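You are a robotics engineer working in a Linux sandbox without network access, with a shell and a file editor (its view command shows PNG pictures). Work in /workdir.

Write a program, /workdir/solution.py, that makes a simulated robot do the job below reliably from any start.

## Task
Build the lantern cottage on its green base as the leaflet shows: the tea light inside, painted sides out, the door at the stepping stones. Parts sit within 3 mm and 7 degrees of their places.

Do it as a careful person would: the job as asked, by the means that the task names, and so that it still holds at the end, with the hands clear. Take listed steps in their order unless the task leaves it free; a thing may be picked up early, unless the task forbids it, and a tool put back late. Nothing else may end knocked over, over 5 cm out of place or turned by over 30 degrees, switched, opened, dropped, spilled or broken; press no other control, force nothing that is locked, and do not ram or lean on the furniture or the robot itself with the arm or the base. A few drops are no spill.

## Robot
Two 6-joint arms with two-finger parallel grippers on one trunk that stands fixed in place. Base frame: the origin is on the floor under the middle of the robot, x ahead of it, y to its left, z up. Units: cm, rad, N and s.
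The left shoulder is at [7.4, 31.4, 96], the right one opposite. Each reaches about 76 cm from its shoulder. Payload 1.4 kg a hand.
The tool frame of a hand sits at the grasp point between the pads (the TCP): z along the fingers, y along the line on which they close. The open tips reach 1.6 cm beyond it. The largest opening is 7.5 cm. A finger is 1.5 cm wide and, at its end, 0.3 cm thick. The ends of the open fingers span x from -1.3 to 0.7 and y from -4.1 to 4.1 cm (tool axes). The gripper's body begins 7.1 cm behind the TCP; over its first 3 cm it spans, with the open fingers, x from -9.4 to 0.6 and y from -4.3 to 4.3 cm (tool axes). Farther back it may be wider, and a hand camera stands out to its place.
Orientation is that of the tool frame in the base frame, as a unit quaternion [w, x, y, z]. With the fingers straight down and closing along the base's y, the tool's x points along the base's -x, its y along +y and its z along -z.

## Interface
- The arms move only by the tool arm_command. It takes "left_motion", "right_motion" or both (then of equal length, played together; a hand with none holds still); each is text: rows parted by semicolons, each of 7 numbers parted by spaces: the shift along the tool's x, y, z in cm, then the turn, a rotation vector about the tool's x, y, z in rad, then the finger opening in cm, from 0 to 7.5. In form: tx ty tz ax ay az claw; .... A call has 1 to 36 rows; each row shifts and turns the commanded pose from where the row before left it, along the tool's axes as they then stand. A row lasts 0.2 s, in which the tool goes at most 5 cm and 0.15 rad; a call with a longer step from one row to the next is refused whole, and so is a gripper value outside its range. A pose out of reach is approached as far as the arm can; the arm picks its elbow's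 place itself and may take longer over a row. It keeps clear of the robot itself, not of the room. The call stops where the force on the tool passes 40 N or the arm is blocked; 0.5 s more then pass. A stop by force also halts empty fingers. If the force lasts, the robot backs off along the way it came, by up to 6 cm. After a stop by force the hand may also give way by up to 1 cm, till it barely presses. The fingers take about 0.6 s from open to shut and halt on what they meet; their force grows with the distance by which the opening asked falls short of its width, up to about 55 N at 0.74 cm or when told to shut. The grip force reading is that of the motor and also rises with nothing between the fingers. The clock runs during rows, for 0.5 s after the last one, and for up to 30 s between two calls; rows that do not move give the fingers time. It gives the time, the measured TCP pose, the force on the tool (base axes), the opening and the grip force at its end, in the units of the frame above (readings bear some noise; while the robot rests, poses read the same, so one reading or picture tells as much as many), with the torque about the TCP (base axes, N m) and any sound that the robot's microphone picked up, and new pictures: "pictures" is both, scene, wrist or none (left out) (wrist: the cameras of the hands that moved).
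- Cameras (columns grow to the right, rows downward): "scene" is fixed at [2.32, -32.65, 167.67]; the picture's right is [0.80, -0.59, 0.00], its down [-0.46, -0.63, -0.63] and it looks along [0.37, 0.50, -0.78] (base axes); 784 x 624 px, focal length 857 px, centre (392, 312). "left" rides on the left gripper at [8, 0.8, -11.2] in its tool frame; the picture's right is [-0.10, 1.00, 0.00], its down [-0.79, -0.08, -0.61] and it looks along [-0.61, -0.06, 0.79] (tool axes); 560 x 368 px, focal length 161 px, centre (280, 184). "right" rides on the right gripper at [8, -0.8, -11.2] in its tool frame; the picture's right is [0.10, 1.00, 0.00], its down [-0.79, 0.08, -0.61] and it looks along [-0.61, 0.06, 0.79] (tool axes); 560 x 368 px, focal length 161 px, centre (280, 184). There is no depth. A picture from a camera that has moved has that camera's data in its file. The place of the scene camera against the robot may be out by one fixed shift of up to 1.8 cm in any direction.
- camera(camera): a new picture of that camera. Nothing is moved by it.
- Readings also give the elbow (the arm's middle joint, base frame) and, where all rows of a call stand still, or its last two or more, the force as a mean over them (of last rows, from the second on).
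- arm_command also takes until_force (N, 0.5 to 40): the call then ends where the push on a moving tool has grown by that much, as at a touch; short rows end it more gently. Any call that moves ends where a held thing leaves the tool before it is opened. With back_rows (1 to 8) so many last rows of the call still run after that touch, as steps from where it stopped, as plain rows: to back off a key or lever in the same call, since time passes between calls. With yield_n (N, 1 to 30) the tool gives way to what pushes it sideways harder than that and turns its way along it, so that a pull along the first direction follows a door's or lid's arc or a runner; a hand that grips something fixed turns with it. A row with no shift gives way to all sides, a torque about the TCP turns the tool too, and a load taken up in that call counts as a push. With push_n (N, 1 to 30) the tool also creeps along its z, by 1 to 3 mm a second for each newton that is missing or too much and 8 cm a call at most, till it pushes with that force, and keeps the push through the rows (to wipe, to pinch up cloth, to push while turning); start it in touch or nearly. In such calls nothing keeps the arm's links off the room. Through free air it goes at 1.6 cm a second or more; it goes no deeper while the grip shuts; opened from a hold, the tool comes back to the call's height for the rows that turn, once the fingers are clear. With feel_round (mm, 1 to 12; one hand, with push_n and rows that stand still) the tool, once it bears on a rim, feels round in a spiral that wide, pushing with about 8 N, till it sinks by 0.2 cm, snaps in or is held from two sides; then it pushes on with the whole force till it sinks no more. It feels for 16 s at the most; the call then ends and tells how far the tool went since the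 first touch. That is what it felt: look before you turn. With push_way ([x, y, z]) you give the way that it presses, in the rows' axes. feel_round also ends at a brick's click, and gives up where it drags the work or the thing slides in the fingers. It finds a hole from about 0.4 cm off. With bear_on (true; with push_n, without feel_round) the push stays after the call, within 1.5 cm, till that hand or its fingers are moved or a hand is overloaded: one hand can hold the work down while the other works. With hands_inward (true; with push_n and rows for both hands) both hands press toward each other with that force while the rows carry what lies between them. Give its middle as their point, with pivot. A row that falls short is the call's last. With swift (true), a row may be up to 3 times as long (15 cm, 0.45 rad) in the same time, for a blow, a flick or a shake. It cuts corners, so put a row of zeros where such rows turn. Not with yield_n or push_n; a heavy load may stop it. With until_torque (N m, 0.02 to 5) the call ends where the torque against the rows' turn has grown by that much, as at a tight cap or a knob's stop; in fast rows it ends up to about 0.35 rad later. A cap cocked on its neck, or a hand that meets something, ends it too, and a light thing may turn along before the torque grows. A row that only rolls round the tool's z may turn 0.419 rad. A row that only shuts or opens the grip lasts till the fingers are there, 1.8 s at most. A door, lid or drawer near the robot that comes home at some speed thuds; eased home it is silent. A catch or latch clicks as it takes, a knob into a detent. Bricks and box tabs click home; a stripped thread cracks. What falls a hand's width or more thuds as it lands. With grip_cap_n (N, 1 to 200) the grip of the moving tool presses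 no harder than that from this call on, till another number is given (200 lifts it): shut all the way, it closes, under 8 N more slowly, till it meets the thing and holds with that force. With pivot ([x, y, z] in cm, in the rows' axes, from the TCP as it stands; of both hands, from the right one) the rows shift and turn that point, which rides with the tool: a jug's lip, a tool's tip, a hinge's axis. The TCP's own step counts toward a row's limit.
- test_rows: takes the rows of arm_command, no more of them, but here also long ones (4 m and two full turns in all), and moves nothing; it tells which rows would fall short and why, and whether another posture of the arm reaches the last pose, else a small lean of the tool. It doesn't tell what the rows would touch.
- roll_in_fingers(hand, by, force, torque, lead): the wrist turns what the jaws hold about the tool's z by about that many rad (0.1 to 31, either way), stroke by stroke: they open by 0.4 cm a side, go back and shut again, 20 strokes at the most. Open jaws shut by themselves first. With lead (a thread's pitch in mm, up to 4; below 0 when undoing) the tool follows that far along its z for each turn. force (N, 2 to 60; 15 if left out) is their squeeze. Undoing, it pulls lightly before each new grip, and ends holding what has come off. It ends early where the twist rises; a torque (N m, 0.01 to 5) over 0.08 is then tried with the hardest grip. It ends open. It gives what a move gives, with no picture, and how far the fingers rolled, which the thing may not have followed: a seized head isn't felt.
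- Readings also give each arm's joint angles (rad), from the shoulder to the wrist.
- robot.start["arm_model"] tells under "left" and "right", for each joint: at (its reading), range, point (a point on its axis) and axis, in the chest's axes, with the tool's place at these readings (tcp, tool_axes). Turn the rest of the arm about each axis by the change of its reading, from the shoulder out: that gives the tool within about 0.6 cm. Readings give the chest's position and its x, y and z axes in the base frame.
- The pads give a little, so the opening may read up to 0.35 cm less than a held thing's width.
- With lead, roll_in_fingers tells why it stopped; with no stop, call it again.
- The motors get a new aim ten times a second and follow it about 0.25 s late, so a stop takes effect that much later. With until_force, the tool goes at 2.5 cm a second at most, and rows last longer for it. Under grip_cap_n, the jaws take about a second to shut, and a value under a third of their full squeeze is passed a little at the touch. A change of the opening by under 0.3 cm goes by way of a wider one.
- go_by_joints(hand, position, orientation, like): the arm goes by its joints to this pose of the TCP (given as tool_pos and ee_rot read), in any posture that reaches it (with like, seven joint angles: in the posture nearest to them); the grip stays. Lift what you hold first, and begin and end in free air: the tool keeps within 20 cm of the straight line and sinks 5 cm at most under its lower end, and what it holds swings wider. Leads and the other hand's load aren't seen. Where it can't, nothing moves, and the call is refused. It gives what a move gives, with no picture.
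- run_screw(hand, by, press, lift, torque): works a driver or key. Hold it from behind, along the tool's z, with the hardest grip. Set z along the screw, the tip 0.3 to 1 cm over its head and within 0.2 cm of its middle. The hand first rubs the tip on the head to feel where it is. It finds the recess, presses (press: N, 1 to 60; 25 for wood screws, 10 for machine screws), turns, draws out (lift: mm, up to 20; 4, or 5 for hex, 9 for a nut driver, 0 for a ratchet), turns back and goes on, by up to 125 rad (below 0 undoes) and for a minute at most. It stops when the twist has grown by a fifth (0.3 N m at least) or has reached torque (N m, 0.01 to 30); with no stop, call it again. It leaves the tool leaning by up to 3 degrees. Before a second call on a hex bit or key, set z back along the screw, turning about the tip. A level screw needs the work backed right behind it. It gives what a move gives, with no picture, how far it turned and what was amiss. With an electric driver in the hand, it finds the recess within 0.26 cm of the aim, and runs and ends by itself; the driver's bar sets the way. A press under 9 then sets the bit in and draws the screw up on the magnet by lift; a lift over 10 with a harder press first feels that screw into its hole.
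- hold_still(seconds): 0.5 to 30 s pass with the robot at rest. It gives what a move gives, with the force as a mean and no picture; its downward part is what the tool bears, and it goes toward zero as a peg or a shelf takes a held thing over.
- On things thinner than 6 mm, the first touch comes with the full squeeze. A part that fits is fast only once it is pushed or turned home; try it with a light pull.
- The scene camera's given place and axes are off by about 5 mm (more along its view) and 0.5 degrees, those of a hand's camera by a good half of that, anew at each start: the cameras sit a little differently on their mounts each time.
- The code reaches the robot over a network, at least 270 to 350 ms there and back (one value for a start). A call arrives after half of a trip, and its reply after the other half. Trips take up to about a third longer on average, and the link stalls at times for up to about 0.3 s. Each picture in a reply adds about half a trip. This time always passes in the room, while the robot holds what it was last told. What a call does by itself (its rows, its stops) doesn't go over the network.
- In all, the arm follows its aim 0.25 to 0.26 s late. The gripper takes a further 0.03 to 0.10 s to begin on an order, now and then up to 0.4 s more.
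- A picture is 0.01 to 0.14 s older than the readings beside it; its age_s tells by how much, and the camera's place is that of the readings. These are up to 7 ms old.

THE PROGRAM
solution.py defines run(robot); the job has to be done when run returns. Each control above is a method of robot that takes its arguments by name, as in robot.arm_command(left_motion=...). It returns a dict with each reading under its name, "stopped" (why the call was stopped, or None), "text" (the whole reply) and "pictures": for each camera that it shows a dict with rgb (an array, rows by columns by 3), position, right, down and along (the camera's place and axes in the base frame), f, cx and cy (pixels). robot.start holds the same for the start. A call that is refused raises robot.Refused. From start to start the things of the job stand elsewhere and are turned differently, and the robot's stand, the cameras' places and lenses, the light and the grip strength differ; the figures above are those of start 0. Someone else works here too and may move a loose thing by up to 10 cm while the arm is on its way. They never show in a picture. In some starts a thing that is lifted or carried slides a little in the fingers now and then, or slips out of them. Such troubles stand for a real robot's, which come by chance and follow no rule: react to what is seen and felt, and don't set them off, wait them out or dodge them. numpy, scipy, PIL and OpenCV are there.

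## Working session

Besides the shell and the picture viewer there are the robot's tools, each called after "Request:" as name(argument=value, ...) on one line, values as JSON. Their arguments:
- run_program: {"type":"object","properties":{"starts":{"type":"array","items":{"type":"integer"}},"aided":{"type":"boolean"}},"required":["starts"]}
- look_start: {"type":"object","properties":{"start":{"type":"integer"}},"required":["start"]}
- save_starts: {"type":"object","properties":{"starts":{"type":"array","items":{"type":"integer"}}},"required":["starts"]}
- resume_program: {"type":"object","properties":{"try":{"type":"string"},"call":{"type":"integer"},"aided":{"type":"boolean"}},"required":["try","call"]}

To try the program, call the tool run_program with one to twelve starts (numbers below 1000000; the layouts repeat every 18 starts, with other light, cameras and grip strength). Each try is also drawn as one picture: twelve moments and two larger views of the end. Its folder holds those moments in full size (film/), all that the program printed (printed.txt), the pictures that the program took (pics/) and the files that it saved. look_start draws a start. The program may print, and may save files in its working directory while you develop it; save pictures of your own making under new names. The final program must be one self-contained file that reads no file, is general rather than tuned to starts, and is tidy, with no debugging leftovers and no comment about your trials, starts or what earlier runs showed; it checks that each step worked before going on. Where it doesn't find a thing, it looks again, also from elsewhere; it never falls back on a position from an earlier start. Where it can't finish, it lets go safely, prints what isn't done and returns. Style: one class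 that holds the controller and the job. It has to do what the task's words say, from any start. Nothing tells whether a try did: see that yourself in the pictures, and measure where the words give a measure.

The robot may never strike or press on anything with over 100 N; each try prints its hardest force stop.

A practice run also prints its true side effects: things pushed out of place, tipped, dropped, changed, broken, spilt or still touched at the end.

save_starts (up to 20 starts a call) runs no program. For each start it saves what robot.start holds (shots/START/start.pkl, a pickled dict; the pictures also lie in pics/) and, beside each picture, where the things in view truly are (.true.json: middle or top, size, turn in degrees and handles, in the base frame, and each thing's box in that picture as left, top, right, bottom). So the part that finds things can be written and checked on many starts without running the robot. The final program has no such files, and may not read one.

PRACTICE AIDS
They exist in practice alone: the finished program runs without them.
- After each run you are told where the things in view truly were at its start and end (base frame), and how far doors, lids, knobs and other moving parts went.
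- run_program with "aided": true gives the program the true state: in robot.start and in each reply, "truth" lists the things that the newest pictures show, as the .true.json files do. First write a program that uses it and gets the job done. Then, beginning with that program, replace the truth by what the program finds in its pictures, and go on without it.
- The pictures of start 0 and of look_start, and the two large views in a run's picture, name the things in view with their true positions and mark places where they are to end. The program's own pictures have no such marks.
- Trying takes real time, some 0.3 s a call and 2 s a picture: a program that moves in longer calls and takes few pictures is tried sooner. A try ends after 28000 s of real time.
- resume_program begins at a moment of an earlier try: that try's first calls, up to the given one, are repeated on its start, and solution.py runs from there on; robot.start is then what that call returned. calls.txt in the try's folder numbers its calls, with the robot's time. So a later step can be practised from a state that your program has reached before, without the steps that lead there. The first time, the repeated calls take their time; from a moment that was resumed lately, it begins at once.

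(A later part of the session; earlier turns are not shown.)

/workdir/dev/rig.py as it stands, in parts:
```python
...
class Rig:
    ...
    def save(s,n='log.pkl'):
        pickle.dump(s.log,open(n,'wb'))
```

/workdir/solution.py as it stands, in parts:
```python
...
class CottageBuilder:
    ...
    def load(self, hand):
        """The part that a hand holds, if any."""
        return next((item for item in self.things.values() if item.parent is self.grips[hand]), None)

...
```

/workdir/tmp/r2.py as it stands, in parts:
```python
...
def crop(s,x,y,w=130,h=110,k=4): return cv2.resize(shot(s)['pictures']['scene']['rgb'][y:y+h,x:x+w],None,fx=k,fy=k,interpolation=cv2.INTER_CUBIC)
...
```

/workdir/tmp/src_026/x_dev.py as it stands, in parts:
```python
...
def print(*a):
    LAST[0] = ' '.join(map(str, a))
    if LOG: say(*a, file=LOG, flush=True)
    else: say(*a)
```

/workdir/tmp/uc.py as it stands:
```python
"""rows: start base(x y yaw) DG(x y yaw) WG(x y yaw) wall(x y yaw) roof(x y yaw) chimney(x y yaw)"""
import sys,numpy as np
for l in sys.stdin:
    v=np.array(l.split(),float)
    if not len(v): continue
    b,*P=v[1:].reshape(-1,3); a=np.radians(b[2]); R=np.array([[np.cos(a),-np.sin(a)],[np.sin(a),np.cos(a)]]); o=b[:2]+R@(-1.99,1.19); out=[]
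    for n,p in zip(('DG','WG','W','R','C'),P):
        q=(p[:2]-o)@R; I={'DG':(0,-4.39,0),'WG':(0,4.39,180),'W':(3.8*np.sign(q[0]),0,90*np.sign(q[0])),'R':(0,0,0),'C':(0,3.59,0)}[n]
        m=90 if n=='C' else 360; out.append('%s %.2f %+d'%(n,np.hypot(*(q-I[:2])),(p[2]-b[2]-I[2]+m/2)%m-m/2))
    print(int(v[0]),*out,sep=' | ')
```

View /workdir/runs/028_start206/film.png

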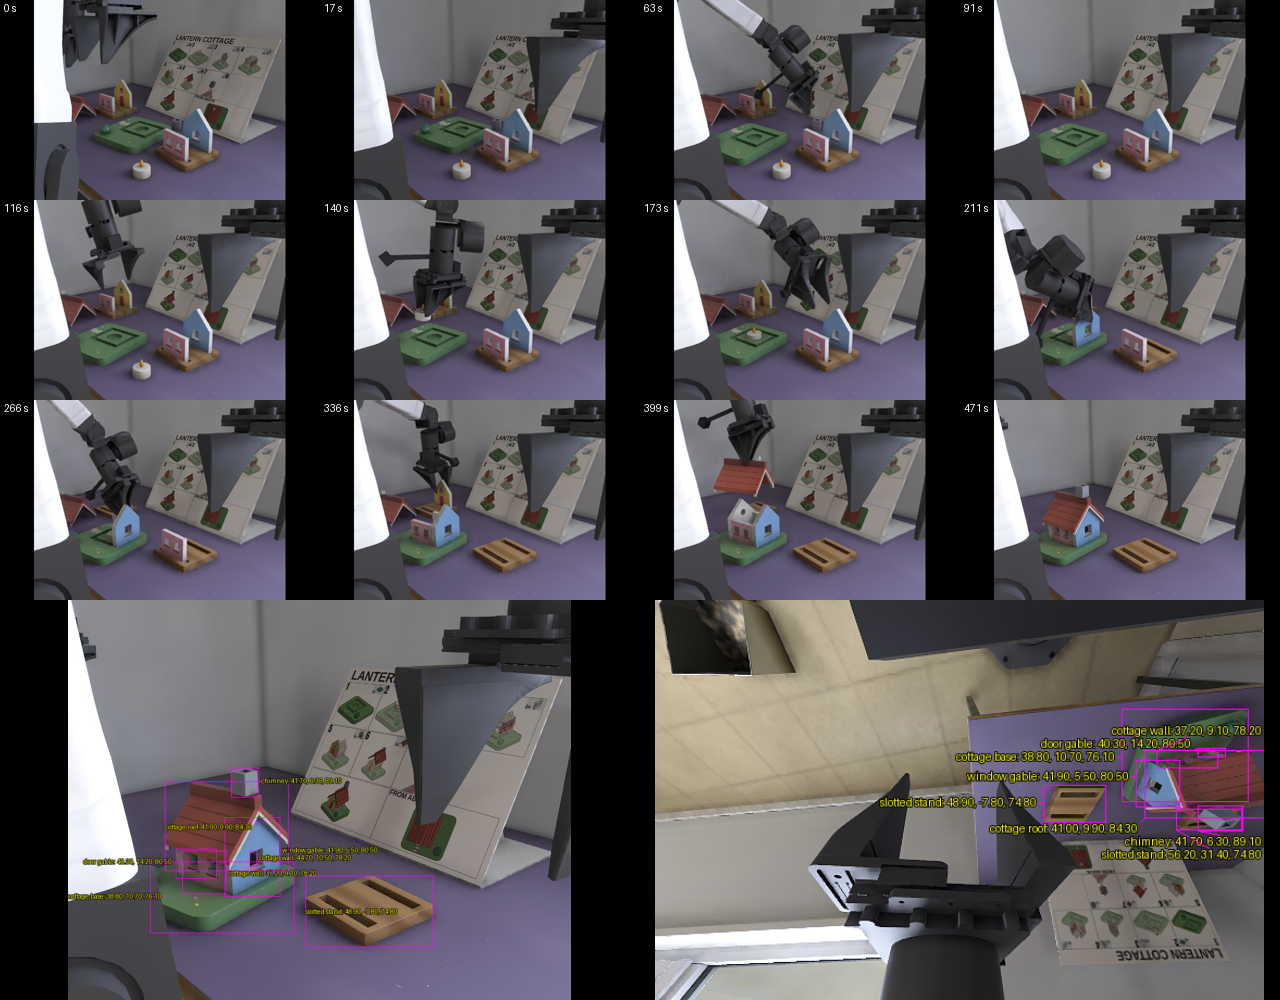

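```bash
cd /workdir && cp solution.py tmp/solution_028.py && rm -rf tmp/src_028 && cp -r src tmp/src_028 && python3 tmp/uc.py <<'EOF'
200 44.1 12.8 178 46.3 15.9 178 46.0 7.1 -2 42.3 11.6 -92 46.2 11.6 178 46.1 8.0 178
201 51.9 -2.6 -167 53.1 0.9 -167 55.2 -7.7 13 50.4 -4.3 -77 54.1 -3.3 -167 55.0 -6.7 104
202 53.7 8.5 -86 50.4 10.2 -85 59.2 10.9 94 55.1 6.8 5 54.7 10.5 -86 58.3 10.8 96
203 47.2 13.5 91 50.4 11.5 91 41.6 11.5 -90 45.9 7.7 1 46.1 11.5 90 42.5 11.5 1
204 55.7 7.6 -9 53.3 4.8 -9 54.6 13.5 171 50.1 9.8 -99 53.9 9.0 -9 54.5 12.5 -97
205 49.2 4.1 91 52.4 2.2 90 43.5 2.1 -89 47.9 -1.7 1 48.1 2.1 91 44.6 2.1 -89
206 38.8 10.7 -170 40.3 14.2 -170 41.9 5.5 10 44.7 10.5 100 41.0 9.9 -170 41.7 6.3 101
206 38.8 10.7 -170 40.3 14.2 -170 41.9 5.5 10 37.2 9.1 -80 41.0 9.9 -170 41.7 6.3 101
207 53.1 1.9 -87 49.8 3.7 -87 58.6 4.1 93 54.4 0.2 3 54.2 3.9 -87 57.8 4.1 -180
208 45.4 2.5 100 48.9 1.0 100 40.1 -0.5 -80 45.1 -3.5 10 44.6 0.3 99 41.1 -0.3 -171
209 48.2 17.7 -85 44.9 19.4 -85 53.7 20.1 95 49.7 16.0 5 49.3 19.7 -85 52.9 20.0 -177
210 43.5 14.9 178 45.7 18.0 178 45.4 9.2 -2 41.7 13.6 -92 45.6 13.7 178 45.5 10.0 -1
211 53.6 11.3 -87 50.3 13.1 -87 59.2 13.6 93 55.0 9.6 3 54.7 13.3 -87 58.3 13.5 3
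EOF
python3 - <<'EOF'
from PIL import Image, ImageDraw
import glob
ims=[]
for s in range(200,212):
    f=sorted(glob.glob(f'/workdir/runs/028_start{s}/film/*.png'))
    im=Image.open(f[-1]).convert('RGB'); ims.append((s,im))
w,h=ims[0][1].size; print(w,h)
W=480; H=int(h*W/w)
m=Image.new('RGB',(4*W,3*H))
for i,(s,im) in enumerate(ims):
    t=im.resize((W,H),Image.LANCZOS); ImageDraw.Draw(t).text((4,4),str(s),fill=(255,255,0)); m.paste(t,(i%4*W,i//4*H))
m.save('/workdir/tmp/ends028.png')
EOF
sed -n 1,25p runs/028_start206/calls.txt | cut -c1-160
```

```text
200 | DG 0.10 +0 | WG 0.12 +0 | W 0.09 +0 | R 0.16 +0 | C 0.18 +0
201 | DG 0.07 +0 | WG 0.15 +0 | W 0.13 +0 | R 0.01 +0 | C 0.14 +1
202 | DG 0.07 +1 | WG 0.08 +0 | W 0.09 +1 | R 0.08 +0 | C 0.03 +2
203 | DG 0.07 +0 | WG 0.10 -1 | W 0.21 +0 | R 0.06 -1 | C 0.09 +0
204 | DG 0.08 +0 | WG 0.08 +0 | W 0.14 +0 | R 0.09 +0 | C 0.13 +2
205 | DG 0.05 -1 | WG 0.18 +0 | W 0.21 +0 | R 0.06 +0 | C 0.16 +0
206 | DG 0.10 +0 | WG 0.18 +0 | W 0.03 +0 | R 0.04 +0 | C 0.12 +1
206 | DG 0.10 +0 | WG 0.18 +0 | W 0.12 +0 | R 0.04 +0 | C 0.12 +1
207 | DG 0.02 +0 | WG 0.09 +0 | W 0.05 +0 | R 0.05 +0 | C 0.05 -3
208 | DG 0.10 +0 | WG 0.17 +0 | W 0.16 +0 | R 0.04 -1 | C 0.06 -1
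209 | DG 0.06 +0 | WG 0.13 +0 | W 0.16 +0 | R 0.12 +0 | C 0.15 -2
210 | DG 0.10 +0 | WG 0.12 +0 | W 0.18 +0 | R 0.16 +0 | C 0.19 +1
211 | DG 0.02 +0 | WG 0.13 +0 | W 0.13 +0 | R 0.05 +0 | C 0.05 +0
640 400
1 4.0 s arm_command
2 5.8 s arm_command
3 6.2 s camera
4 10.7 s arm_command
5 11.0 s camera
6 16.5 s arm_command
7 19.0 s arm_command
8 19.3 s camera
9 23.8 s arm_command
10 24.1 s camera
11 57.4 s arm_command
12 62.6 s arm_command
13 63.0 s camera
14 68.7 s arm_command
15 69.0 s camera
16 70.7 s arm_command
17 71.0 s camera
18 72.7 s arm_command
19 74.5 s arm_command
20 74.9 s camera
21 80.3 s arm_command
22 80.6 s camera
23 90.7 s arm_command
24 91.0 s camera
25 93.8 s arm_command
```

View /workdir/tmp/ends028.png

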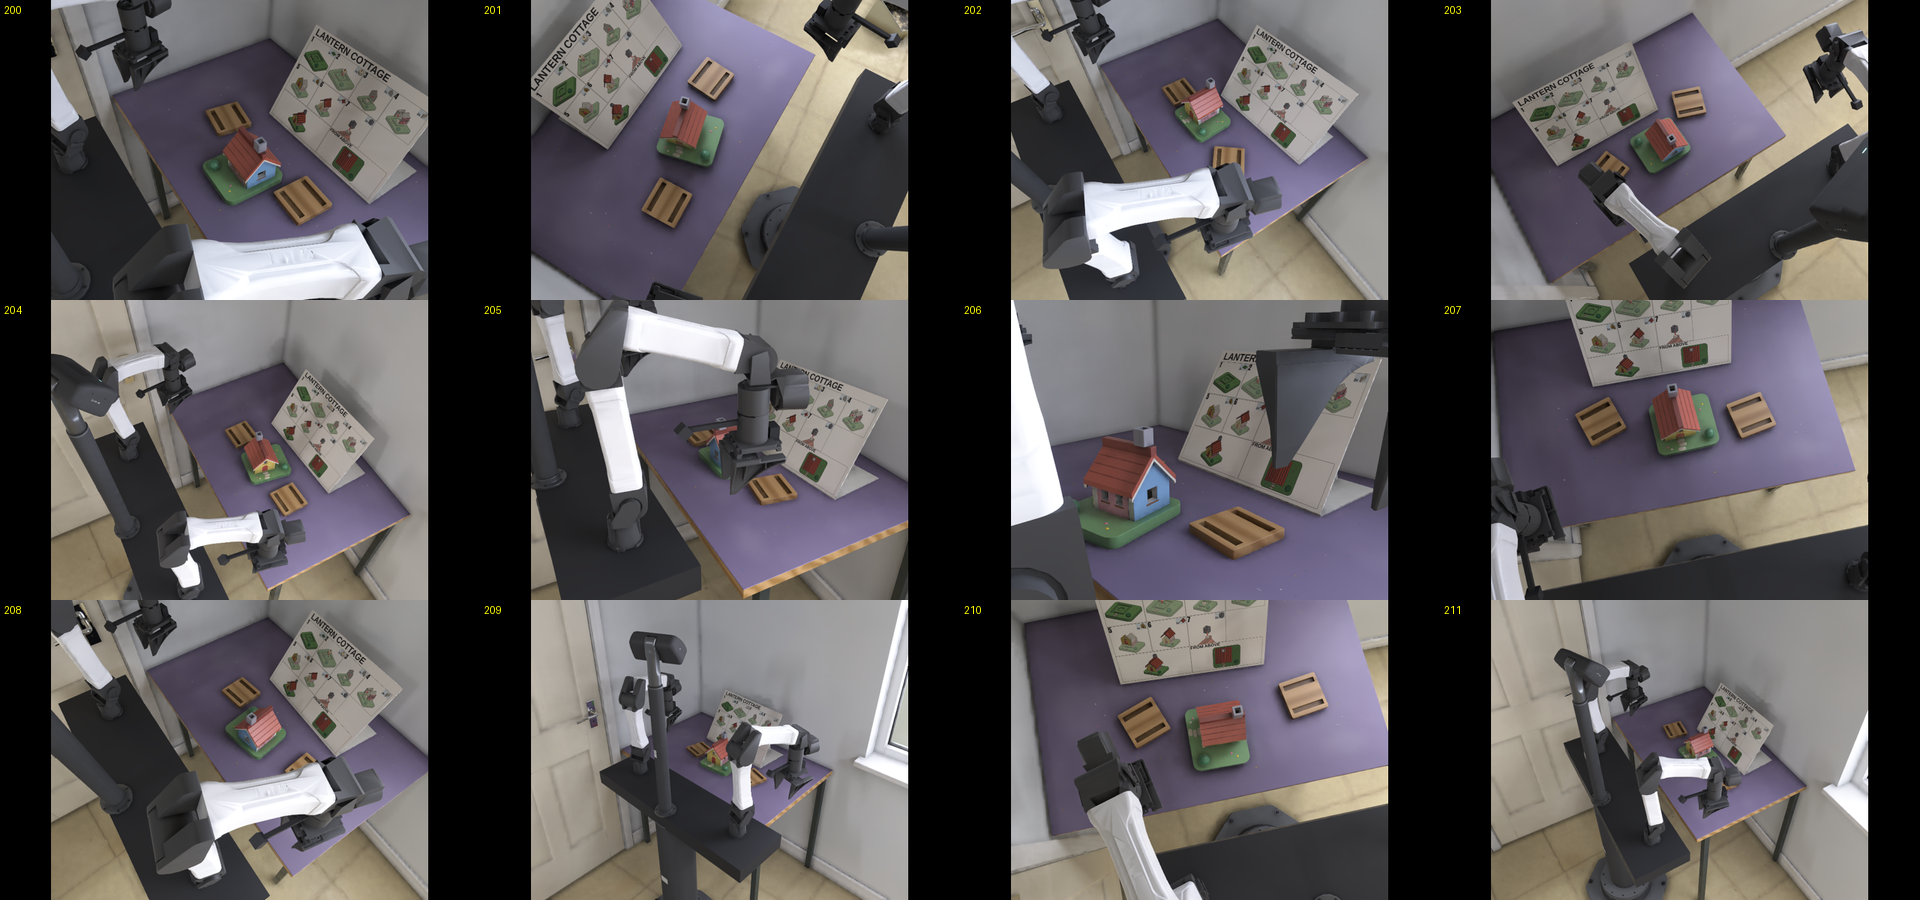

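Request:
run_program(starts=[212,213,214,215,216,217,218,219,220,221,222,223], aided=false)

```text
start 212: the program ran to its end; ended at 510 s after 230 calls; force stops 0; side effects: none; picture: runs/029_start212/film.png
truly, at the start (base frame, cm): cottage base middle [48.6, 9.4, 76.1], turned 176.0 degrees; door gable middle [53.5, 28.4, 80.0], turned -113.0 degrees; cottage wall middle [47.1, 31.1, 77.7], turned -113.0 degrees; window gable middle [55.9, -10.6, 80.0], turned -110.0 degrees; cottage wall middle [49.3, -8.3, 77.7], turned -110.0 degrees; cottage roof middle [59.0, 48.4, 78.5], turned -69.0 degrees; chimney middle [35.5, -8.8, 75.4], turned 39.0 degrees; electric tea light middle [43.9, -24.6, 75.8], turned 18.0 degrees; door lever middle [13.9, 62.2, 102.1], turned to -0.0 degrees (shut 0.0, open 40.0); slotted stand middle [52.6, -9.4, 74.8], turned -110.0 degrees; door middle [-15.0, 62.2, 99.9], turned to 0.0 degrees (shut 0.0, open 100.0); slotted stand middle [50.3, 29.8, 74.8], turned -113.0 degrees
truly, at the end (base frame, cm): cottage base middle [48.6, 9.4, 76.1], turned 176.0 degrees; door gable middle [50.9, 12.4, 80.5], turned 176.0 degrees; cottage wall middle [46.8, 8.2, 78.2], turned -94.0 degrees; window gable middle [50.3, 3.6, 80.5], turned -4.0 degrees; cottage roof middle [50.6, 8.0, 84.3], turned 176.0 degrees; chimney middle [50.4, 4.5, 89.0], turned 86.0 degrees; door lever middle [13.9, 62.2, 102.1], turned to -0.0 degrees (shut 0.0, open 40.0); slotted stand middle [50.2, 29.8, 74.8], turned -113.0 degrees; slotted stand middle [52.1, -9.5, 74.8], turned -110.0 degrees
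truly, parts that move: door lever turns from 0 (shut) to 40 (open) degrees: -0 at the start, -0 to -0 on the way, -0 at the end; door turns from 0 (shut) to 100 (open) degrees: 0 at the start, 0 to 0 on the way, 0 at the end
The cottage is built.

start 213: the program ran to its end; ended at 490 s after 211 calls; force stops 0; side effects: none; picture: runs/029_start213/film.png
truly, at the start (base frame, cm): cottage base middle [43.6, -5.8, 76.1], turned 89.0 degrees; door gable middle [57.1, 10.8, 80.0], turned -89.0 degrees; cottage wall middle [50.1, 10.7, 77.7], turned -89.0 degrees; window gable middle [56.2, -24.8, 80.0], turned -91.0 degrees; cottage wall middle [49.2, -24.6, 77.7], turned -91.0 degrees; cottage roof middle [39.2, 17.6, 78.5], turned -155.0 degrees; chimney middle [38.0, -19.5, 75.4], turned 6.0 degrees; electric tea light middle [31.3, -30.6, 75.8], turned -68.0 degrees; slotted stand middle [52.7, -24.7, 74.8], turned -91.0 degrees; slotted stand middle [53.6, 10.7, 74.8], turned -89.0 degrees
truly, at the end (base frame, cm): cottage base middle [43.6, -5.8, 76.1], turned 89.0 degrees; door gable middle [46.7, -7.8, 80.5], turned 89.0 degrees; cottage wall middle [42.1, -11.6, 78.2], turned -1.0 degrees; window gable middle [37.9, -7.7, 80.5], turned -91.0 degrees; cottage wall middle [42.3, -4.0, 78.2], turned 179.0 degrees; cottage roof middle [42.4, -7.7, 84.3], turned 89.0 degrees; chimney middle [38.8, -7.7, 89.0], turned 0.0 degrees; electric tea light middle [42.3, -7.9, 77.0], turned 111.0 degrees; slotted stand middle [52.6, -24.7, 74.8], turned -91.0 degrees; slotted stand middle [53.3, 10.7, 74.8], turned -90.0 degrees
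truly, parts that move: door lever turns from 0 (shut) to 40 (open) degrees: -0 at the start, -0 to -0 on the way, -0 at the end
The cottage is built.

start 214: the program ran to its end; ended at 458 s after 196 calls; force stops 0; side effects: none; picture: runs/029_start214/film.png
truly, at the start (base frame, cm): cottage base middle [48.6, 5.3, 76.1], turned -23.0 degrees; door gable middle [55.3, 27.0, 80.0], turned -95.0 degrees; cottage wall middle [48.4, 27.6, 77.7], turned -95.0 degrees; window gable middle [56.4, -17.2, 80.0], turned -118.0 degrees; cottage wall middle [50.2, -13.9, 77.7], turned -118.0 degrees; cottage roof middle [38.6, 42.7, 78.5], turned -36.0 degrees; chimney middle [40.6, -11.3, 75.4], turned 26.0 degrees; electric tea light middle [31.9, -2.6, 75.8], turned -119.0 degrees; slotted stand middle [51.8, 27.3, 74.8], turned -95.0 degrees; slotted stand middle [53.3, -15.5, 74.8], turned -118.0 degrees; leaflet middle [73.0, 9.5, 87.3], turned -92.0 degrees
truly, at the end (base frame, cm): cottage base middle [48.6, 5.3, 76.1], turned -23.0 degrees; door gable middle [45.6, 3.2, 80.5], turned -23.0 degrees; window gable middle [49.1, 11.2, 80.5], turned 157.0 degrees; cottage wall middle [43.8, 8.8, 78.2], turned -113.0 degrees; cottage roof middle [47.3, 7.1, 84.3], turned -23.0 degrees; chimney middle [48.7, 10.3, 89.0], turned 67.0 degrees; slotted stand middle [51.7, 27.3, 74.8], turned -95.0 degrees; slotted stand middle [53.0, -15.6, 74.8], turned -118.0 degrees
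truly, parts that move: door lever turns from 0 (shut) to 40 (open) degrees: -0 at the start, -0 to -0 on the way, -0 at the end
The cottage is built.

start 215: the program ran to its end; ended at 528 s after 247 calls; force stops 0; side effects: none; picture: runs/029_start215/film.png
truly, at the start (base frame, cm): cottage base middle [44.3, 15.1, 76.1], turned 94.0 degrees; door gable middle [61.0, 39.9, 80.0], turned -90.0 degrees; cottage wall middle [54.0, 40.0, 77.7], turned -90.0 degrees; window gable middle [59.4, -4.3, 80.0], turned -96.0 degrees; cottage wall middle [52.5, -3.6, 77.7], turned -96.0 degrees; cottage roof middle [53.1, 56.5, 78.5], turned 176.0 degrees; chimney middle [40.3, -13.8, 75.4], turned 5.0 degrees; electric tea light middle [39.6, -3.7, 75.8], turned 119.0 degrees; door lever middle [13.9, 72.2, 102.1], turned to -0.0 degrees (shut 0.0, open 40.0); door middle [-15.0, 72.2, 99.9], turned to 0.0 degrees (shut 0.0, open 100.0); slotted stand middle [57.5, 40.0, 74.8], turned -90.0 degrees
truly, at the end (base frame, cm): cottage base middle [44.3, 15.1, 76.1], turned 94.0 degrees; door gable middle [47.6, 13.3, 80.5], turned 94.0 degrees; cottage wall middle [43.4, 9.2, 78.2], turned 4.0 degrees; window gable middle [38.8, 12.7, 80.5], turned -86.0 degrees; cottage roof middle [43.3, 13.0, 84.3], turned 94.0 degrees; chimney middle [39.7, 12.7, 89.1], turned 94.0 degrees; electric tea light middle [43.1, 12.9, 77.0], turned 6.0 degrees; door lever middle [13.9, 72.2, 102.1], turned to -0.0 degrees (shut 0.0, open 40.0); slotted stand middle [57.1, 40.0, 74.8], turned -90.0 degrees
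truly, parts that move: door lever turns from 0 (shut) to 40 (open) degrees: -0 at the start, -0 to -0 on the way, -0 at the end; door turns from 0 (shut) to 100 (open) degrees: 0 at the start, 0 to 0 on the way, 0 at the end
The cottage is built.

start 216: the program ran to its end; ended at 504 s after 216 calls; force stops 0; side effects: none; picture: runs/029_start216/film.png
truly, at the start (base frame, cm): cottage base middle [44.3, 15.6, 76.1], turned 101.0 degrees; door gable middle [56.1, 36.3, 80.0], turned -80.0 degrees; cottage wall middle [49.2, 35.1, 77.7], turned -80.0 degrees; window gable middle [54.5, -2.1, 80.0], turned -87.0 degrees; cottage wall middle [47.5, -2.4, 77.7], turned -87.0 degrees; cottage roof middle [43.2, 53.2, 78.5], turned -67.0 degrees; chimney middle [62.2, -0.5, 75.4], turned 0.0 degrees; electric tea light middle [38.0, -7.1, 75.8], turned 29.0 degrees; slotted stand middle [52.6, 35.7, 74.8], turned -80.0 degrees; slotted stand middle [51.0, -2.2, 74.8], turned -87.0 degrees
truly, at the end (base frame, cm): cottage base middle [44.3, 15.6, 76.1], turned 101.0 degrees; door gable middle [47.9, 14.2, 80.5], turned 101.0 degrees; window gable middle [39.2, 12.5, 80.5], turned -79.0 degrees; cottage wall middle [44.2, 9.6, 78.2], turned 11.0 degrees; cottage roof middle [43.6, 13.4, 84.3], turned 101.0 degrees; chimney middle [40.2, 12.8, 89.0], turned 9.0 degrees; slotted stand middle [52.5, 35.7, 74.8], turned -80.0 degrees
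truly, parts that move: door lever turns from 0 (shut) to 40 (open) degrees: -0 at the start, -0 to -0 on the way, -0 at the end
Setback: the window gable slid down as it was lifted.
The cottage is built.

start 217: the program ran to its end; ended at 534 s after 234 calls; force stops 0; side effects: none; picture: runs/029_start217/film.png
truly, at the start (base frame, cm): cottage base middle [54.1, 2.1, 76.1], turned -102.0 degrees; door gable middle [55.2, 22.0, 80.0], turned -111.0 degrees; cottage wall middle [48.7, 24.5, 77.7], turned -111.0 degrees; window gable middle [61.8, -19.2, 80.0], turned -97.0 degrees; cottage wall middle [54.8, -18.3, 77.7], turned -97.0 degrees; cottage roof middle [50.2, 44.4, 78.5], turned -68.0 degrees; chimney middle [40.2, -0.8, 75.4], turned -42.0 degrees; electric tea light middle [44.0, -17.3, 75.8], turned -74.0 degrees; slotted stand middle [52.0, 23.3, 74.8], turned -111.0 degrees; slotted stand middle [58.3, -18.7, 74.8], turned -97.0 degrees; leaflet middle [76.6, 5.0, 87.3], turned -91.0 degrees
truly, at the end (base frame, cm): cottage base middle [54.1, 2.1, 76.1], turned -102.0 degrees; door gable middle [51.4, 4.7, 80.5], turned -102.0 degrees; window gable middle [60.1, 2.9, 80.5], turned 78.0 degrees; cottage wall middle [55.0, 0.0, 78.2], turned -12.0 degrees; cottage roof middle [55.8, 3.7, 84.3], turned -102.0 degrees; chimney middle [59.4, 3.0, 89.1], turned -12.0 degrees; slotted stand middle [52.0, 23.3, 74.8], turned -111.0 degrees; slotted stand middle [57.7, -18.7, 74.8], turned -98.0 degrees
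truly, parts that move: door lever turns from 0 (shut) to 40 (open) degrees: -0 at the start, -0 to -0 on the way, -0 at the end
Setback: the roof is not where it was.
The cottage is built.

start 218: the program ran to its end; ended at 417 s after 180 calls; force stops 0; side effects: none; picture: runs/029_start218/film.png
truly, at the start (base frame, cm): cottage base middle [44.1, 12.8, 76.1], turned 178.0 degrees; door gable middle [55.6, 32.7, 80.0], turned -99.0 degrees; cottage wall middle [48.7, 33.7, 77.7], turned -99.0 degrees; window gable middle [56.6, -3.3, 80.0], turned -90.0 degrees; cottage wall middle [49.6, -3.2, 77.7], turned -90.0 degrees; cottage roof middle [36.6, 51.1, 78.5], turned -146.0 degrees; chimney middle [50.5, -17.9, 75.4], turned -142.0 degrees; electric tea light middle [40.0, -1.7, 75.8], turned 161.0 degrees; slotted stand middle [52.1, 33.2, 74.8], turned -99.0 degrees; slotted stand middle [53.1, -3.3, 74.8], turned -90.0 degrees
truly, at the end (base frame, cm): cottage base middle [44.1, 12.8, 76.1], turned 178.0 degrees; door gable middle [46.3, 15.9, 80.5], turned 178.0 degrees; cottage wall middle [49.9, 11.3, 78.2], turned 89.0 degrees; window gable middle [46.0, 7.1, 80.5], turned -2.0 degrees; cottage wall middle [42.3, 11.6, 78.2], turned -92.0 degrees; cottage roof middle [46.2, 11.5, 84.3], turned 178.0 degrees; chimney middle [46.1, 7.9, 89.0], turned 0.0 degrees; electric tea light middle [46.2, 11.6, 77.0], turned 160.0 degrees; slotted stand middle [52.0, 33.2, 74.8], turned -99.0 degrees
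truly, parts that move: door lever turns from 0 (shut) to 40 (open) degrees: -0 at the start, -0 to -0 on the way, -0 at the end
The cottage is built.

start 219: the program ran to its end; ended at 586 s after 267 calls; force stops 0; side effects: none; picture: runs/029_start219/film.png
truly, at the start (base frame, cm): cottage base middle [51.9, -2.6, 76.1], turned -167.0 degrees; door gable middle [50.8, 18.2, 80.0], turned -88.0 degrees; cottage wall middle [43.8, 18.0, 77.7], turned -88.0 degrees; window gable middle [60.1, -22.8, 80.0], turned -95.0 degrees; cottage wall middle [53.1, -22.2, 77.7], turned -95.0 degrees; cottage roof middle [44.8, 33.0, 78.5], turned 178.0 degrees; chimney middle [37.9, -12.0, 75.4], turned 53.0 degrees; electric tea light middle [38.9, -24.9, 75.8], turned 150.0 degrees; slotted stand middle [47.3, 18.1, 74.8], turned -88.0 degrees; slotted stand middle [56.6, -22.5, 74.8], turned -95.0 degrees
truly, at the end (base frame, cm): cottage base middle [51.9, -2.6, 76.1], turned -167.0 degrees; door gable middle [53.1, 1.0, 80.5], turned -166.0 degrees; cottage wall middle [50.4, -4.2, 78.2], turned -77.0 degrees; window gable middle [55.2, -7.6, 80.5], turned 13.0 degrees; cottage wall middle [57.8, -2.5, 78.2], turned 103.0 degrees; cottage roof middle [54.1, -3.3, 84.3], turned -167.0 degrees; chimney middle [55.0, -6.7, 89.1], turned 14.0 degrees; electric tea light middle [54.1, -3.2, 77.0], turned -168.0 degrees; door lever middle [13.9, 52.2, 102.1], turned to -0.0 degrees (shut 0.0, open 40.0); slotted stand middle [47.3, 18.1, 74.8], turned -88.0 degrees; slotted stand middle [56.3, -22.5, 74.8], turned -95.0 degrees; door middle [-15.0, 52.2, 99.9], turned to 0.0 degrees (shut 0.0, open 100.0)
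truly, parts that move: door lever turns from 0 (shut) to 40 (open) degrees: -0 at the start, -0 to -0 on the way, -0 at the end; door turns from 0 (shut) to 100 (open) degrees: 0 at the start, 0 to 0 on the way, 0 at the end
Setback: the second wall slid down as it was lifted.
The cottage is built.

start 220: the program ran to its end; ended at 566 s after 252 calls; force stops 0; side effects: none; picture: runs/029_start220/film.png
truly, at the start (base frame, cm): cottage base middle [53.7, 8.5, 76.1], turned -86.0 degrees; door gable middle [56.7, 25.1, 80.0], turned -90.0 degrees; cottage wall middle [49.7, 25.0, 77.7], turned -90.0 degrees; window gable middle [54.0, -14.9, 80.0], turned -127.0 degrees; cottage wall middle [48.4, -10.7, 77.7], turned -127.0 degrees; cottage roof middle [62.0, 41.9, 78.5], turned -174.0 degrees; chimney middle [62.5, -23.9, 75.4], turned 97.0 degrees; electric tea light middle [52.3, -30.8, 75.8], turned 31.0 degrees; door lever middle [13.9, 62.2, 102.1], turned to -0.0 degrees (shut 0.0, open 40.0); slotted stand middle [53.2, 25.0, 74.8], turned -90.0 degrees; door middle [-15.0, 62.2, 99.9], turned to 0.0 degrees (shut 0.0, open 100.0)
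truly, at the end (base frame, cm): cottage base middle [53.7, 8.5, 76.1], turned -86.0 degrees; door gable middle [50.4, 10.2, 80.5], turned -86.0 degrees; cottage wall middle [55.1, 6.8, 78.2], turned 4.0 degrees; window gable middle [59.2, 10.9, 80.5], turned 94.0 degrees; cottage wall middle [54.5, 14.3, 78.2], turned -176.0 degrees; cottage roof middle [54.8, 10.5, 84.3], turned -86.0 degrees; chimney middle [58.4, 10.8, 89.0], turned 96.0 degrees; electric tea light middle [54.8, 10.7, 77.0], turned -141.0 degrees; slotted stand middle [53.1, 25.1, 74.8], turned -90.0 degrees; slotted stand middle [51.3, -13.0, 74.8], turned -128.0 degrees
truly, parts that move: door lever turns from 0 (shut) to 40 (open) degrees: -0 at the start, -0 to -0 on the way, -0 at the end; door turns from 0 (shut) to 100 (open) degrees: 0 at the start, 0 to 0 on the way, 0 at the end
The cottage is built.

start 221: the program ran to its end; ended at 521 s after 219 calls; force stops 0; side effects: none; picture: runs/029_start221/film.png
truly, at the start (base frame, cm): cottage base middle [47.2, 13.5, 76.1], turned 91.0 degrees; door gable middle [52.0, 35.6, 80.0], turned -69.0 degrees; cottage wall middle [45.5, 33.1, 77.7], turned -69.0 degrees; window gable middle [59.5, -5.5, 80.0], turned -109.0 degrees; cottage wall middle [52.9, -3.2, 77.7], turned -109.0 degrees; cottage roof middle [46.0, 54.8, 78.5], turned -96.0 degrees; chimney middle [40.7, -21.4, 75.4], turned -129.0 degrees; electric tea light middle [44.2, -7.7, 75.8], turned 155.0 degrees; slotted stand middle [48.7, 34.3, 74.8], turned -69.0 degrees; slotted stand middle [56.2, -4.3, 74.8], turned -109.0 degrees; leaflet middle [69.7, 27.5, 87.3], turned -91.0 degrees
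truly, at the end (base frame, cm): cottage base middle [47.2, 13.5, 76.1], turned 91.0 degrees; door gable middle [50.5, 11.5, 80.5], turned 90.0 degrees; cottage wall middle [45.9, 7.6, 78.2], turned 0.0 degrees; window gable middle [41.5, 11.5, 80.5], turned -90.0 degrees; cottage roof middle [46.1, 11.5, 84.3], turned 90.0 degrees; chimney middle [42.5, 11.5, 89.0], turned -89.0 degrees; slotted stand middle [48.7, 34.3, 74.8], turned -69.0 degrees
truly, parts that move: door lever turns from 0 (shut) to 40 (open) degrees: -0 at the start, -0 to -0 on the way, -0 at the end
The cottage is built.

start 222: the program ran to its end; ended at 500 s after 226 calls; force stops 0; side effects: none; picture: runs/029_start222/film.png
truly, at the start (base frame, cm): cottage base middle [55.7, 7.6, 76.1], turned -8.0 degrees; door gable middle [57.3, 26.4, 80.0], turned -86.0 degrees; cottage wall middle [50.3, 26.0, 77.7], turned -86.0 degrees; window gable middle [59.1, -10.9, 80.0], turned -87.0 degrees; cottage wall middle [52.1, -11.2, 77.7], turned -87.0 degrees; cottage roof middle [45.9, 45.7, 78.5], turned -146.0 degrees; chimney middle [54.6, -21.8, 75.4], turned -105.0 degrees; electric tea light middle [38.7, -8.5, 75.8], turned 24.0 degrees; door lever middle [13.9, 62.2, 102.1], turned to -0.0 degrees (shut 0.0, open 40.0); slotted stand middle [55.6, -11.1, 74.8], turned -87.0 degrees; slotted stand middle [53.8, 26.2, 74.8], turned -86.0 degrees; door middle [-15.0, 62.2, 99.9], turned to 0.0 degrees (shut 0.0, open 100.0)
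truly, at the end (base frame, cm): cottage base middle [55.7, 7.6, 76.1], turned -8.0 degrees; door gable middle [53.3, 4.7, 80.5], turned -8.0 degrees; window gable middle [54.6, 13.4, 80.5], turned 172.0 degrees; cottage wall middle [50.1, 9.7, 78.2], turned -98.0 degrees; cottage roof middle [53.9, 8.9, 84.3], turned -8.0 degrees; chimney middle [54.5, 12.5, 89.0], turned -9.0 degrees; door lever middle [13.9, 62.2, 102.1], turned to -0.0 degrees (shut 0.0, open 40.0); slotted stand middle [53.7, 26.2, 74.8], turned -86.0 degrees
truly, parts that move: door lever turns from 0 (shut) to 40 (open) degrees: -0 at the start, -0 to -0 on the way, -0 at the end; door turns from 0 (shut) to 100 (open) degrees: 0 at the start, 0 to 0 on the way, 0 at the end
The cottage is built.

start 223: the program ran to its end; ended at 551 s after 244 calls; force stops 0; side effects: none; picture: runs/029_start223/film.png
truly, at the start (base frame, cm): cottage base middle [49.2, 4.1, 76.1], turned 91.0 degrees; door gable middle [51.7, 23.2, 80.0], turned -89.0 degrees; cottage wall middle [44.7, 23.1, 77.7], turned -89.0 degrees; window gable middle [54.8, -16.4, 80.0], turned -100.0 degrees; cottage wall middle [47.9, -15.2, 77.7], turned -100.0 degrees; cottage roof middle [37.2, 39.8, 78.5], turned 138.0 degrees; chimney middle [48.9, -30.6, 75.4], turned -91.0 degrees; electric tea light middle [34.4, -9.9, 75.8], turned -36.0 degrees; slotted stand middle [48.2, 23.1, 74.8], turned -89.0 degrees
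truly, at the end (base frame, cm): cottage base middle [49.1, 4.1, 76.1], turned 90.0 degrees; door gable middle [52.3, 2.1, 80.5], turned 90.0 degrees; cottage wall middle [47.9, -1.8, 78.2], turned 0.0 degrees; window gable middle [43.5, 2.1, 80.5], turned -90.0 degrees; cottage roof middle [48.0, 2.1, 84.3], turned 90.0 degrees; chimney middle [44.5, 2.1, 89.1], turned -89.0 degrees; slotted stand middle [48.2, 23.1, 74.8], turned -89.0 degrees; slotted stand middle [51.2, -15.8, 74.8], turned -100.0 degrees
truly, parts that move: door lever turns from 0 (shut) to 40 (open) degrees: -0 at the start, -0 to -0 on the way, -0 at the end
The cottage is built.
```

```bash
cd /workdir && ls runs/028_start200/pics | wc -l && ls runs/028_start200/pics | tail -12 && cat runs/028_start200/pics/$(ls runs/028_start200/pics | grep json | tail -1) | head -c 900
```

```text
162
206_right.json
206_right.png
208_right.json
208_right.png
211_right.json
211_right.png
213_right.json
213_right.png
216_right.json
216_right.png
219_right.json
219_right.png
{"position": [30.1, 7.27, 97.31], "right": [-0.0412, 0.9975, -0.0572], "down": [0.2374, 0.0655, 0.9692], "along": [0.9706, 0.0264, -0.2395], "f": 161.4, "cx": 280.0, "cy": 184.0, "age_s": 0.041}
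```

```bash
cd /workdir && python3 tmp/uc.py <<'EOF'
212 48.6 9.4 176 50.9 12.4 176 50.3 3.6 -4 46.8 8.2 -94 50.6 8.0 176 50.4 4.5 86
213 43.6 -5.8 89 46.7 -7.8 89 37.9 -7.7 -91 42.1 -11.6 -1 42.4 -7.7 89 38.8 -7.7 0
213 43.6 -5.8 89 46.7 -7.8 89 37.9 -7.7 -91 42.3 -4.0 179 42.4 -7.7 89 38.8 -7.7 0
214 48.6 5.3 -23 45.6 3.2 -23 49.1 11.2 157 43.8 8.8 -113 47.3 7.1 -23 48.7 10.3 67
215 44.3 15.1 94 47.6 13.3 94 38.8 12.7 -86 43.4 9.2 4 43.3 13.0 94 39.7 12.7 94
216 44.3 15.6 101 47.9 14.2 101 39.2 12.5 -79 44.2 9.6 11 43.6 13.4 101 40.2 12.8 9
217 54.1 2.1 -102 51.4 4.7 -102 60.1 2.9 78 55.0 0.0 -12 55.8 3.7 -102 59.4 3.0 -12
218 44.1 12.8 178 46.3 15.9 178 46.0 7.1 -2 49.9 11.3 89 46.2 11.5 178 46.1 7.9 0
218 44.1 12.8 178 46.3 15.9 178 46.0 7.1 -2 42.3 11.6 -92 46.2 11.5 178 46.1 7.9 0
219 51.9 -2.6 -167 53.1 1.0 -166 55.2 -7.6 13 50.4 -4.2 -77 54.1 -3.3 -167 55.0 -6.7 14
219 51.9 -2.6 -167 53.1 1.0 -166 55.2 -7.6 13 57.8 -2.5 103 54.1 -3.3 -167 55.0 -6.7 14
220 53.7 8.5 -86 50.4 10.2 -86 59.2 10.9 94 55.1 6.8 4 54.8 10.5 -86 58.4 10.8 96
220 53.7 8.5 -86 50.4 10.2 -86 59.2 10.9 94 54.5 14.3 -176 54.8 10.5 -86 58.4 10.8 96
221 47.2 13.5 91 50.5 11.5 90 41.5 11.5 -90 45.9 7.6 0 46.1 11.5 90 42.5 11.5 -89
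222 55.7 7.6 -8 53.3 4.7 -8 54.6 13.4 172 50.1 9.7 -98 53.9 8.9 -8 54.5 12.5 -9
223 49.1 4.1 90 52.3 2.1 90 43.5 2.1 -90 47.9 -1.8 0 48.0 2.1 90 44.5 2.1 -89
EOF
python3 - <<'EOF'
import numpy as np
for s,b,t in [(213,(43.6,-5.8,89),(42.3,-7.9)),(215,(44.3,15.1,94),(43.1,12.9)),(218,(44.1,12.8,178),(46.2,11.6)),(219,(51.9,-2.6,-167),(54.1,-3.2)),(220,(53.7,8.5,-86),(54.8,10.7))]:
    a=np.radians(b[2]); R=np.array([[np.cos(a),-np.sin(a)],[np.sin(a),np.cos(a)]]); o=np.array(b[:2])+R@(-1.99,1.19)
    print(s,'tea light',round(float(np.hypot(*(np.array(t)-o))),2))
EOF
cat > tmp/inside.py <<'EOF'
"""Hand-camera crops of the open house shortly before the roof goes on."""
import glob,json,sys,os
import numpy as np
from PIL import Image, ImageDraw
B={212:(48.6,9.4,176),213:(43.6,-5.8,89),214:(48.6,5.3,-23),215:(44.3,15.1,94),216:(44.3,15.6,101),217:(54.1,2.1,-102),218:(44.1,12.8,178),219:(51.9,-2.6,-167),220:(53.7,8.5,-86),221:(47.2,13.5,91),222:(55.7,7.6,-8),223:(49.1,4.1,90)}
rows=[]
for s,b in B.items():
    a=np.radians(b[2]); R=np.array([[np.cos(a),-np.sin(a)],[np.sin(a),np.cos(a)]]); o=np.r_[np.array(b[:2])+R@(-1.99,1.19),78]
    fs=sorted(glob.glob(f'/workdir/runs/029_start{s}/pics/*.json')); c=[]
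    for f in fs:
        j=json.load(open(f))
        if 'scene' in f: continue
        d=o-j['position']; z=d@j['along']
        if z<3: continue
        u,v=j['cx']+j['f']*(d@j['right'])/z,j['cy']+j['f']*(d@j['down'])/z
        n=int(os.path.basename(f)[:3]); steep=-d[2]/np.linalg.norm(d)
        if 30<u<530 and 30<v<338 and np.linalg.norm(d)<26: c.append((n,steep,u,v,z,f))
    last=max(int(os.path.basename(f)[:3]) for f in fs)
    pick=[]
    for lo,hi in ((0.5,0.64),(0.64,0.78)):
        k=[x for x in c if lo*last<=x[0]<hi*last]
        if k: pick.append(max(k,key=lambda x:x[1]))
    for n,st,u,v,z,f in pick:
        r=max(161*10/z,50); im=Image.open(f[:-4]+'png').convert('RGB').crop((int(u-r),int(v-r),int(u+r),int(v+r))).resize((300,300),Image.LANCZOS)
        ImageDraw.Draw(im).text((3,3),f'{s} #{n}/{last}',fill=(255,255,0)); rows.append(im)
m=Image.new('RGB',(1800,300*((len(rows)+5)//6)))
for i,im in enumerate(rows): m.paste(im,(i%6*300,i//6*300))
m.save('/workdir/tmp/inside029.png')
EOF
python3 tmp/inside.py
cmp solution.py runs/029_start223/solution.py && echo same; awk 'length>120' solution.py | wc -l; grep -n "open(\|imwrite\|\.save\|truth\|pickle\|print(" solution.py; grep -c "^class " solution.py; python3 -m pyflakes solution.py 2>&1 | head
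```

```text
212 | DG 0.11 +0 | WG 0.14 +0 | W 0.16 +0 | R 0.12 +0 | C 0.15 +0
213 | DG 0.08 +0 | WG 0.09 +0 | W 0.21 +0 | R 0.07 +0 | C 0.02 +1
213 | DG 0.08 +0 | WG 0.09 +0 | W 0.15 +0 | R 0.07 +0 | C 0.02 +1
214 | DG 0.11 +0 | WG 0.15 +0 | W 0.16 +0 | R 0.10 +0 | C 0.19 +0
215 | DG 0.05 +0 | WG 0.08 +0 | W 0.12 +0 | R 0.06 +0 | C 0.09 +0
216 | DG 0.10 +0 | WG 0.08 +0 | W 0.10 +0 | R 0.09 +0 | C 0.22 -2
217 | DG 0.02 +0 | WG 0.13 +0 | W 0.14 +0 | R 0.16 +0 | C 0.22 +0
218 | DG 0.10 +0 | WG 0.12 +0 | W 0.12 +1 | R 0.16 +0 | C 0.19 +2
218 | DG 0.10 +0 | WG 0.12 +0 | W 0.09 +0 | R 0.16 +0 | C 0.19 +2
219 | DG 0.04 +1 | WG 0.11 +0 | W 0.03 +0 | R 0.01 +0 | C 0.14 +1
219 | DG 0.04 +1 | WG 0.11 +0 | W 0.04 +0 | R 0.01 +0 | C 0.14 +1
220 | DG 0.07 +0 | WG 0.08 +0 | W 0.09 +0 | R 0.09 +0 | C 0.07 +2
220 | DG 0.07 +0 | WG 0.08 +0 | W 0.06 +0 | R 0.09 +0 | C 0.07 +2
221 | DG 0.09 -1 | WG 0.18 -1 | W 0.23 -1 | R 0.06 -1 | C 0.09 +0
222 | DG 0.02 +0 | WG 0.09 +0 | W 0.12 +0 | R 0.16 +0 | C 0.15 -1
223 | DG 0.01 +0 | WG 0.02 +0 | W 0.11 +0 | R 0.09 +0 | C 0.18 +1
213 tea light 0.15
215 tea light 0.2
218 tea light 0.16
219 tea light 0.11
220 tea light 0.14
same
0
1713:            print(f"Setback: {setback}.")
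1740:        print("Not in place: " + ", ".join(left) + "." if left else "The cottage is built.")
2
python3.13: No module named pyflakes
```

View /workdir/tmp/inside029.png

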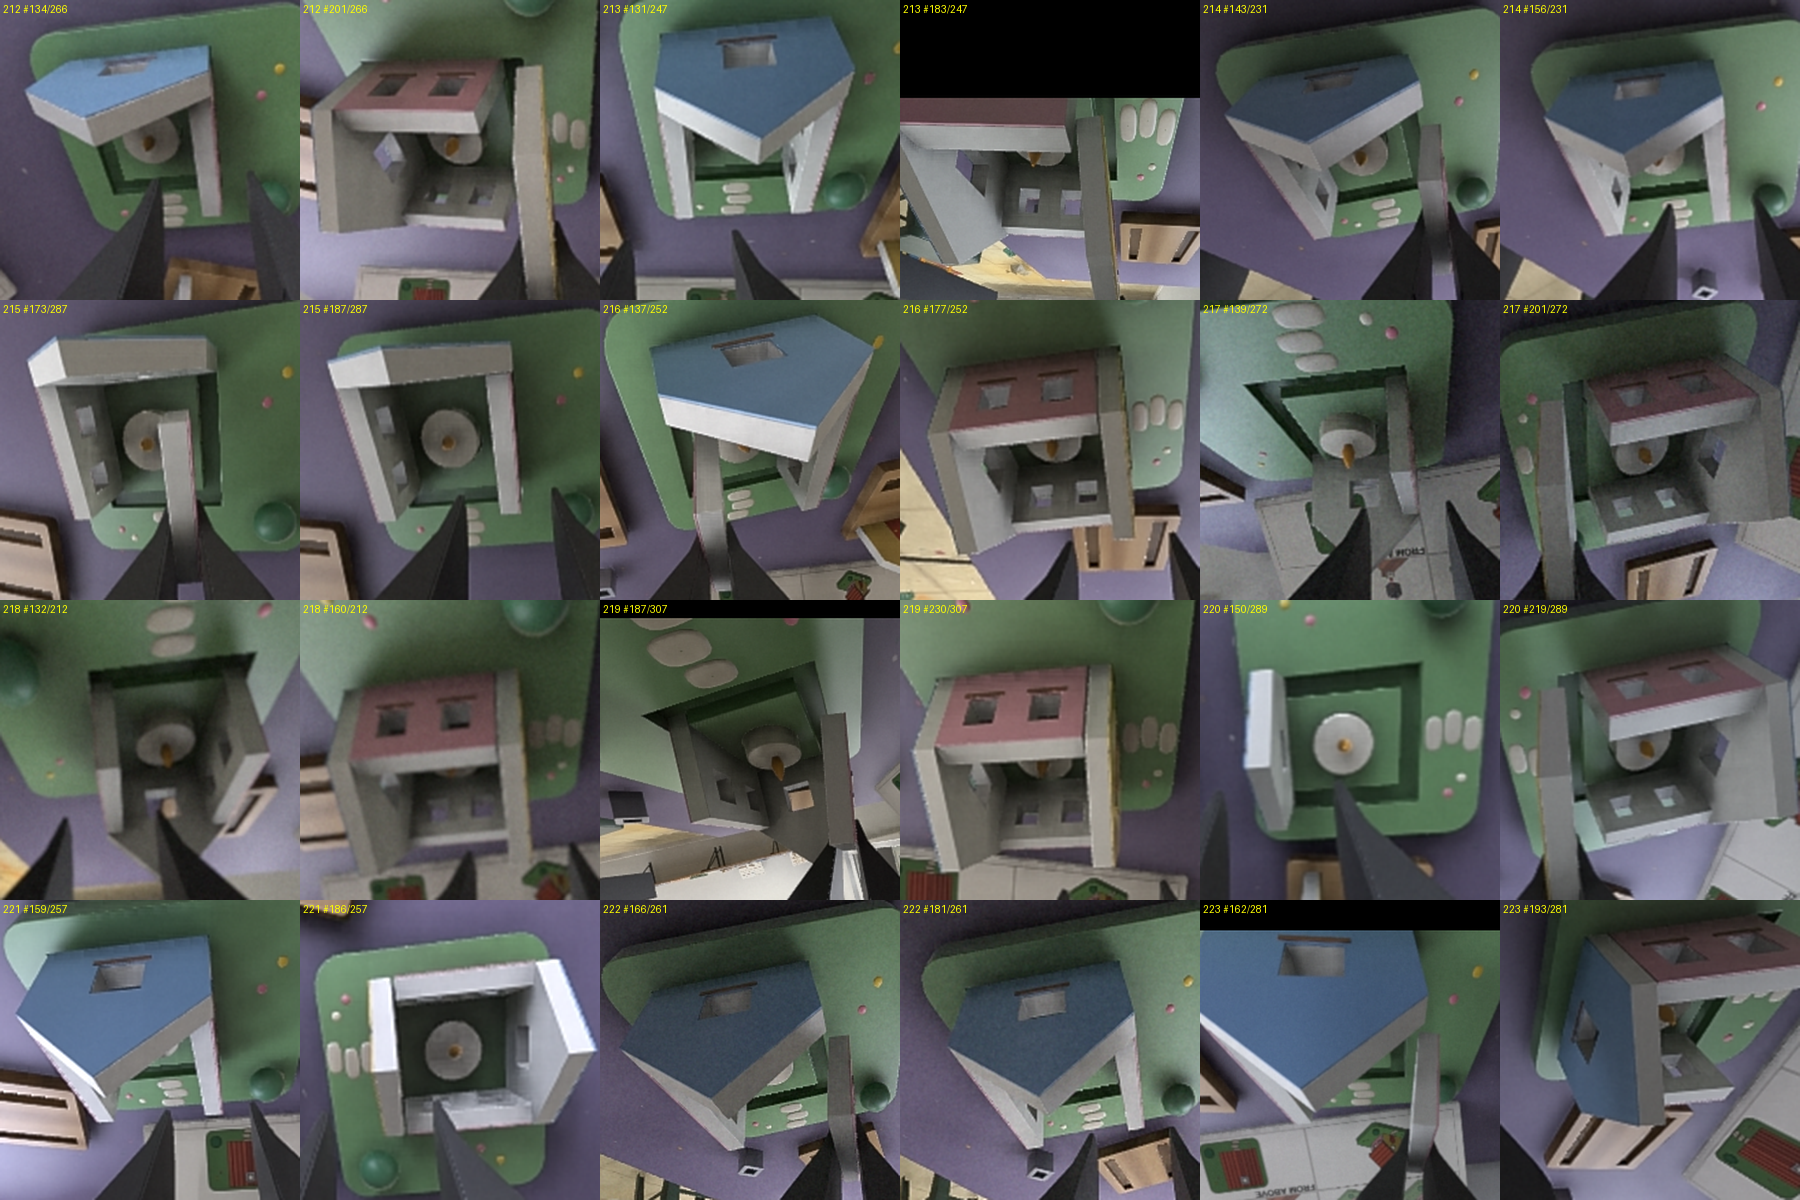

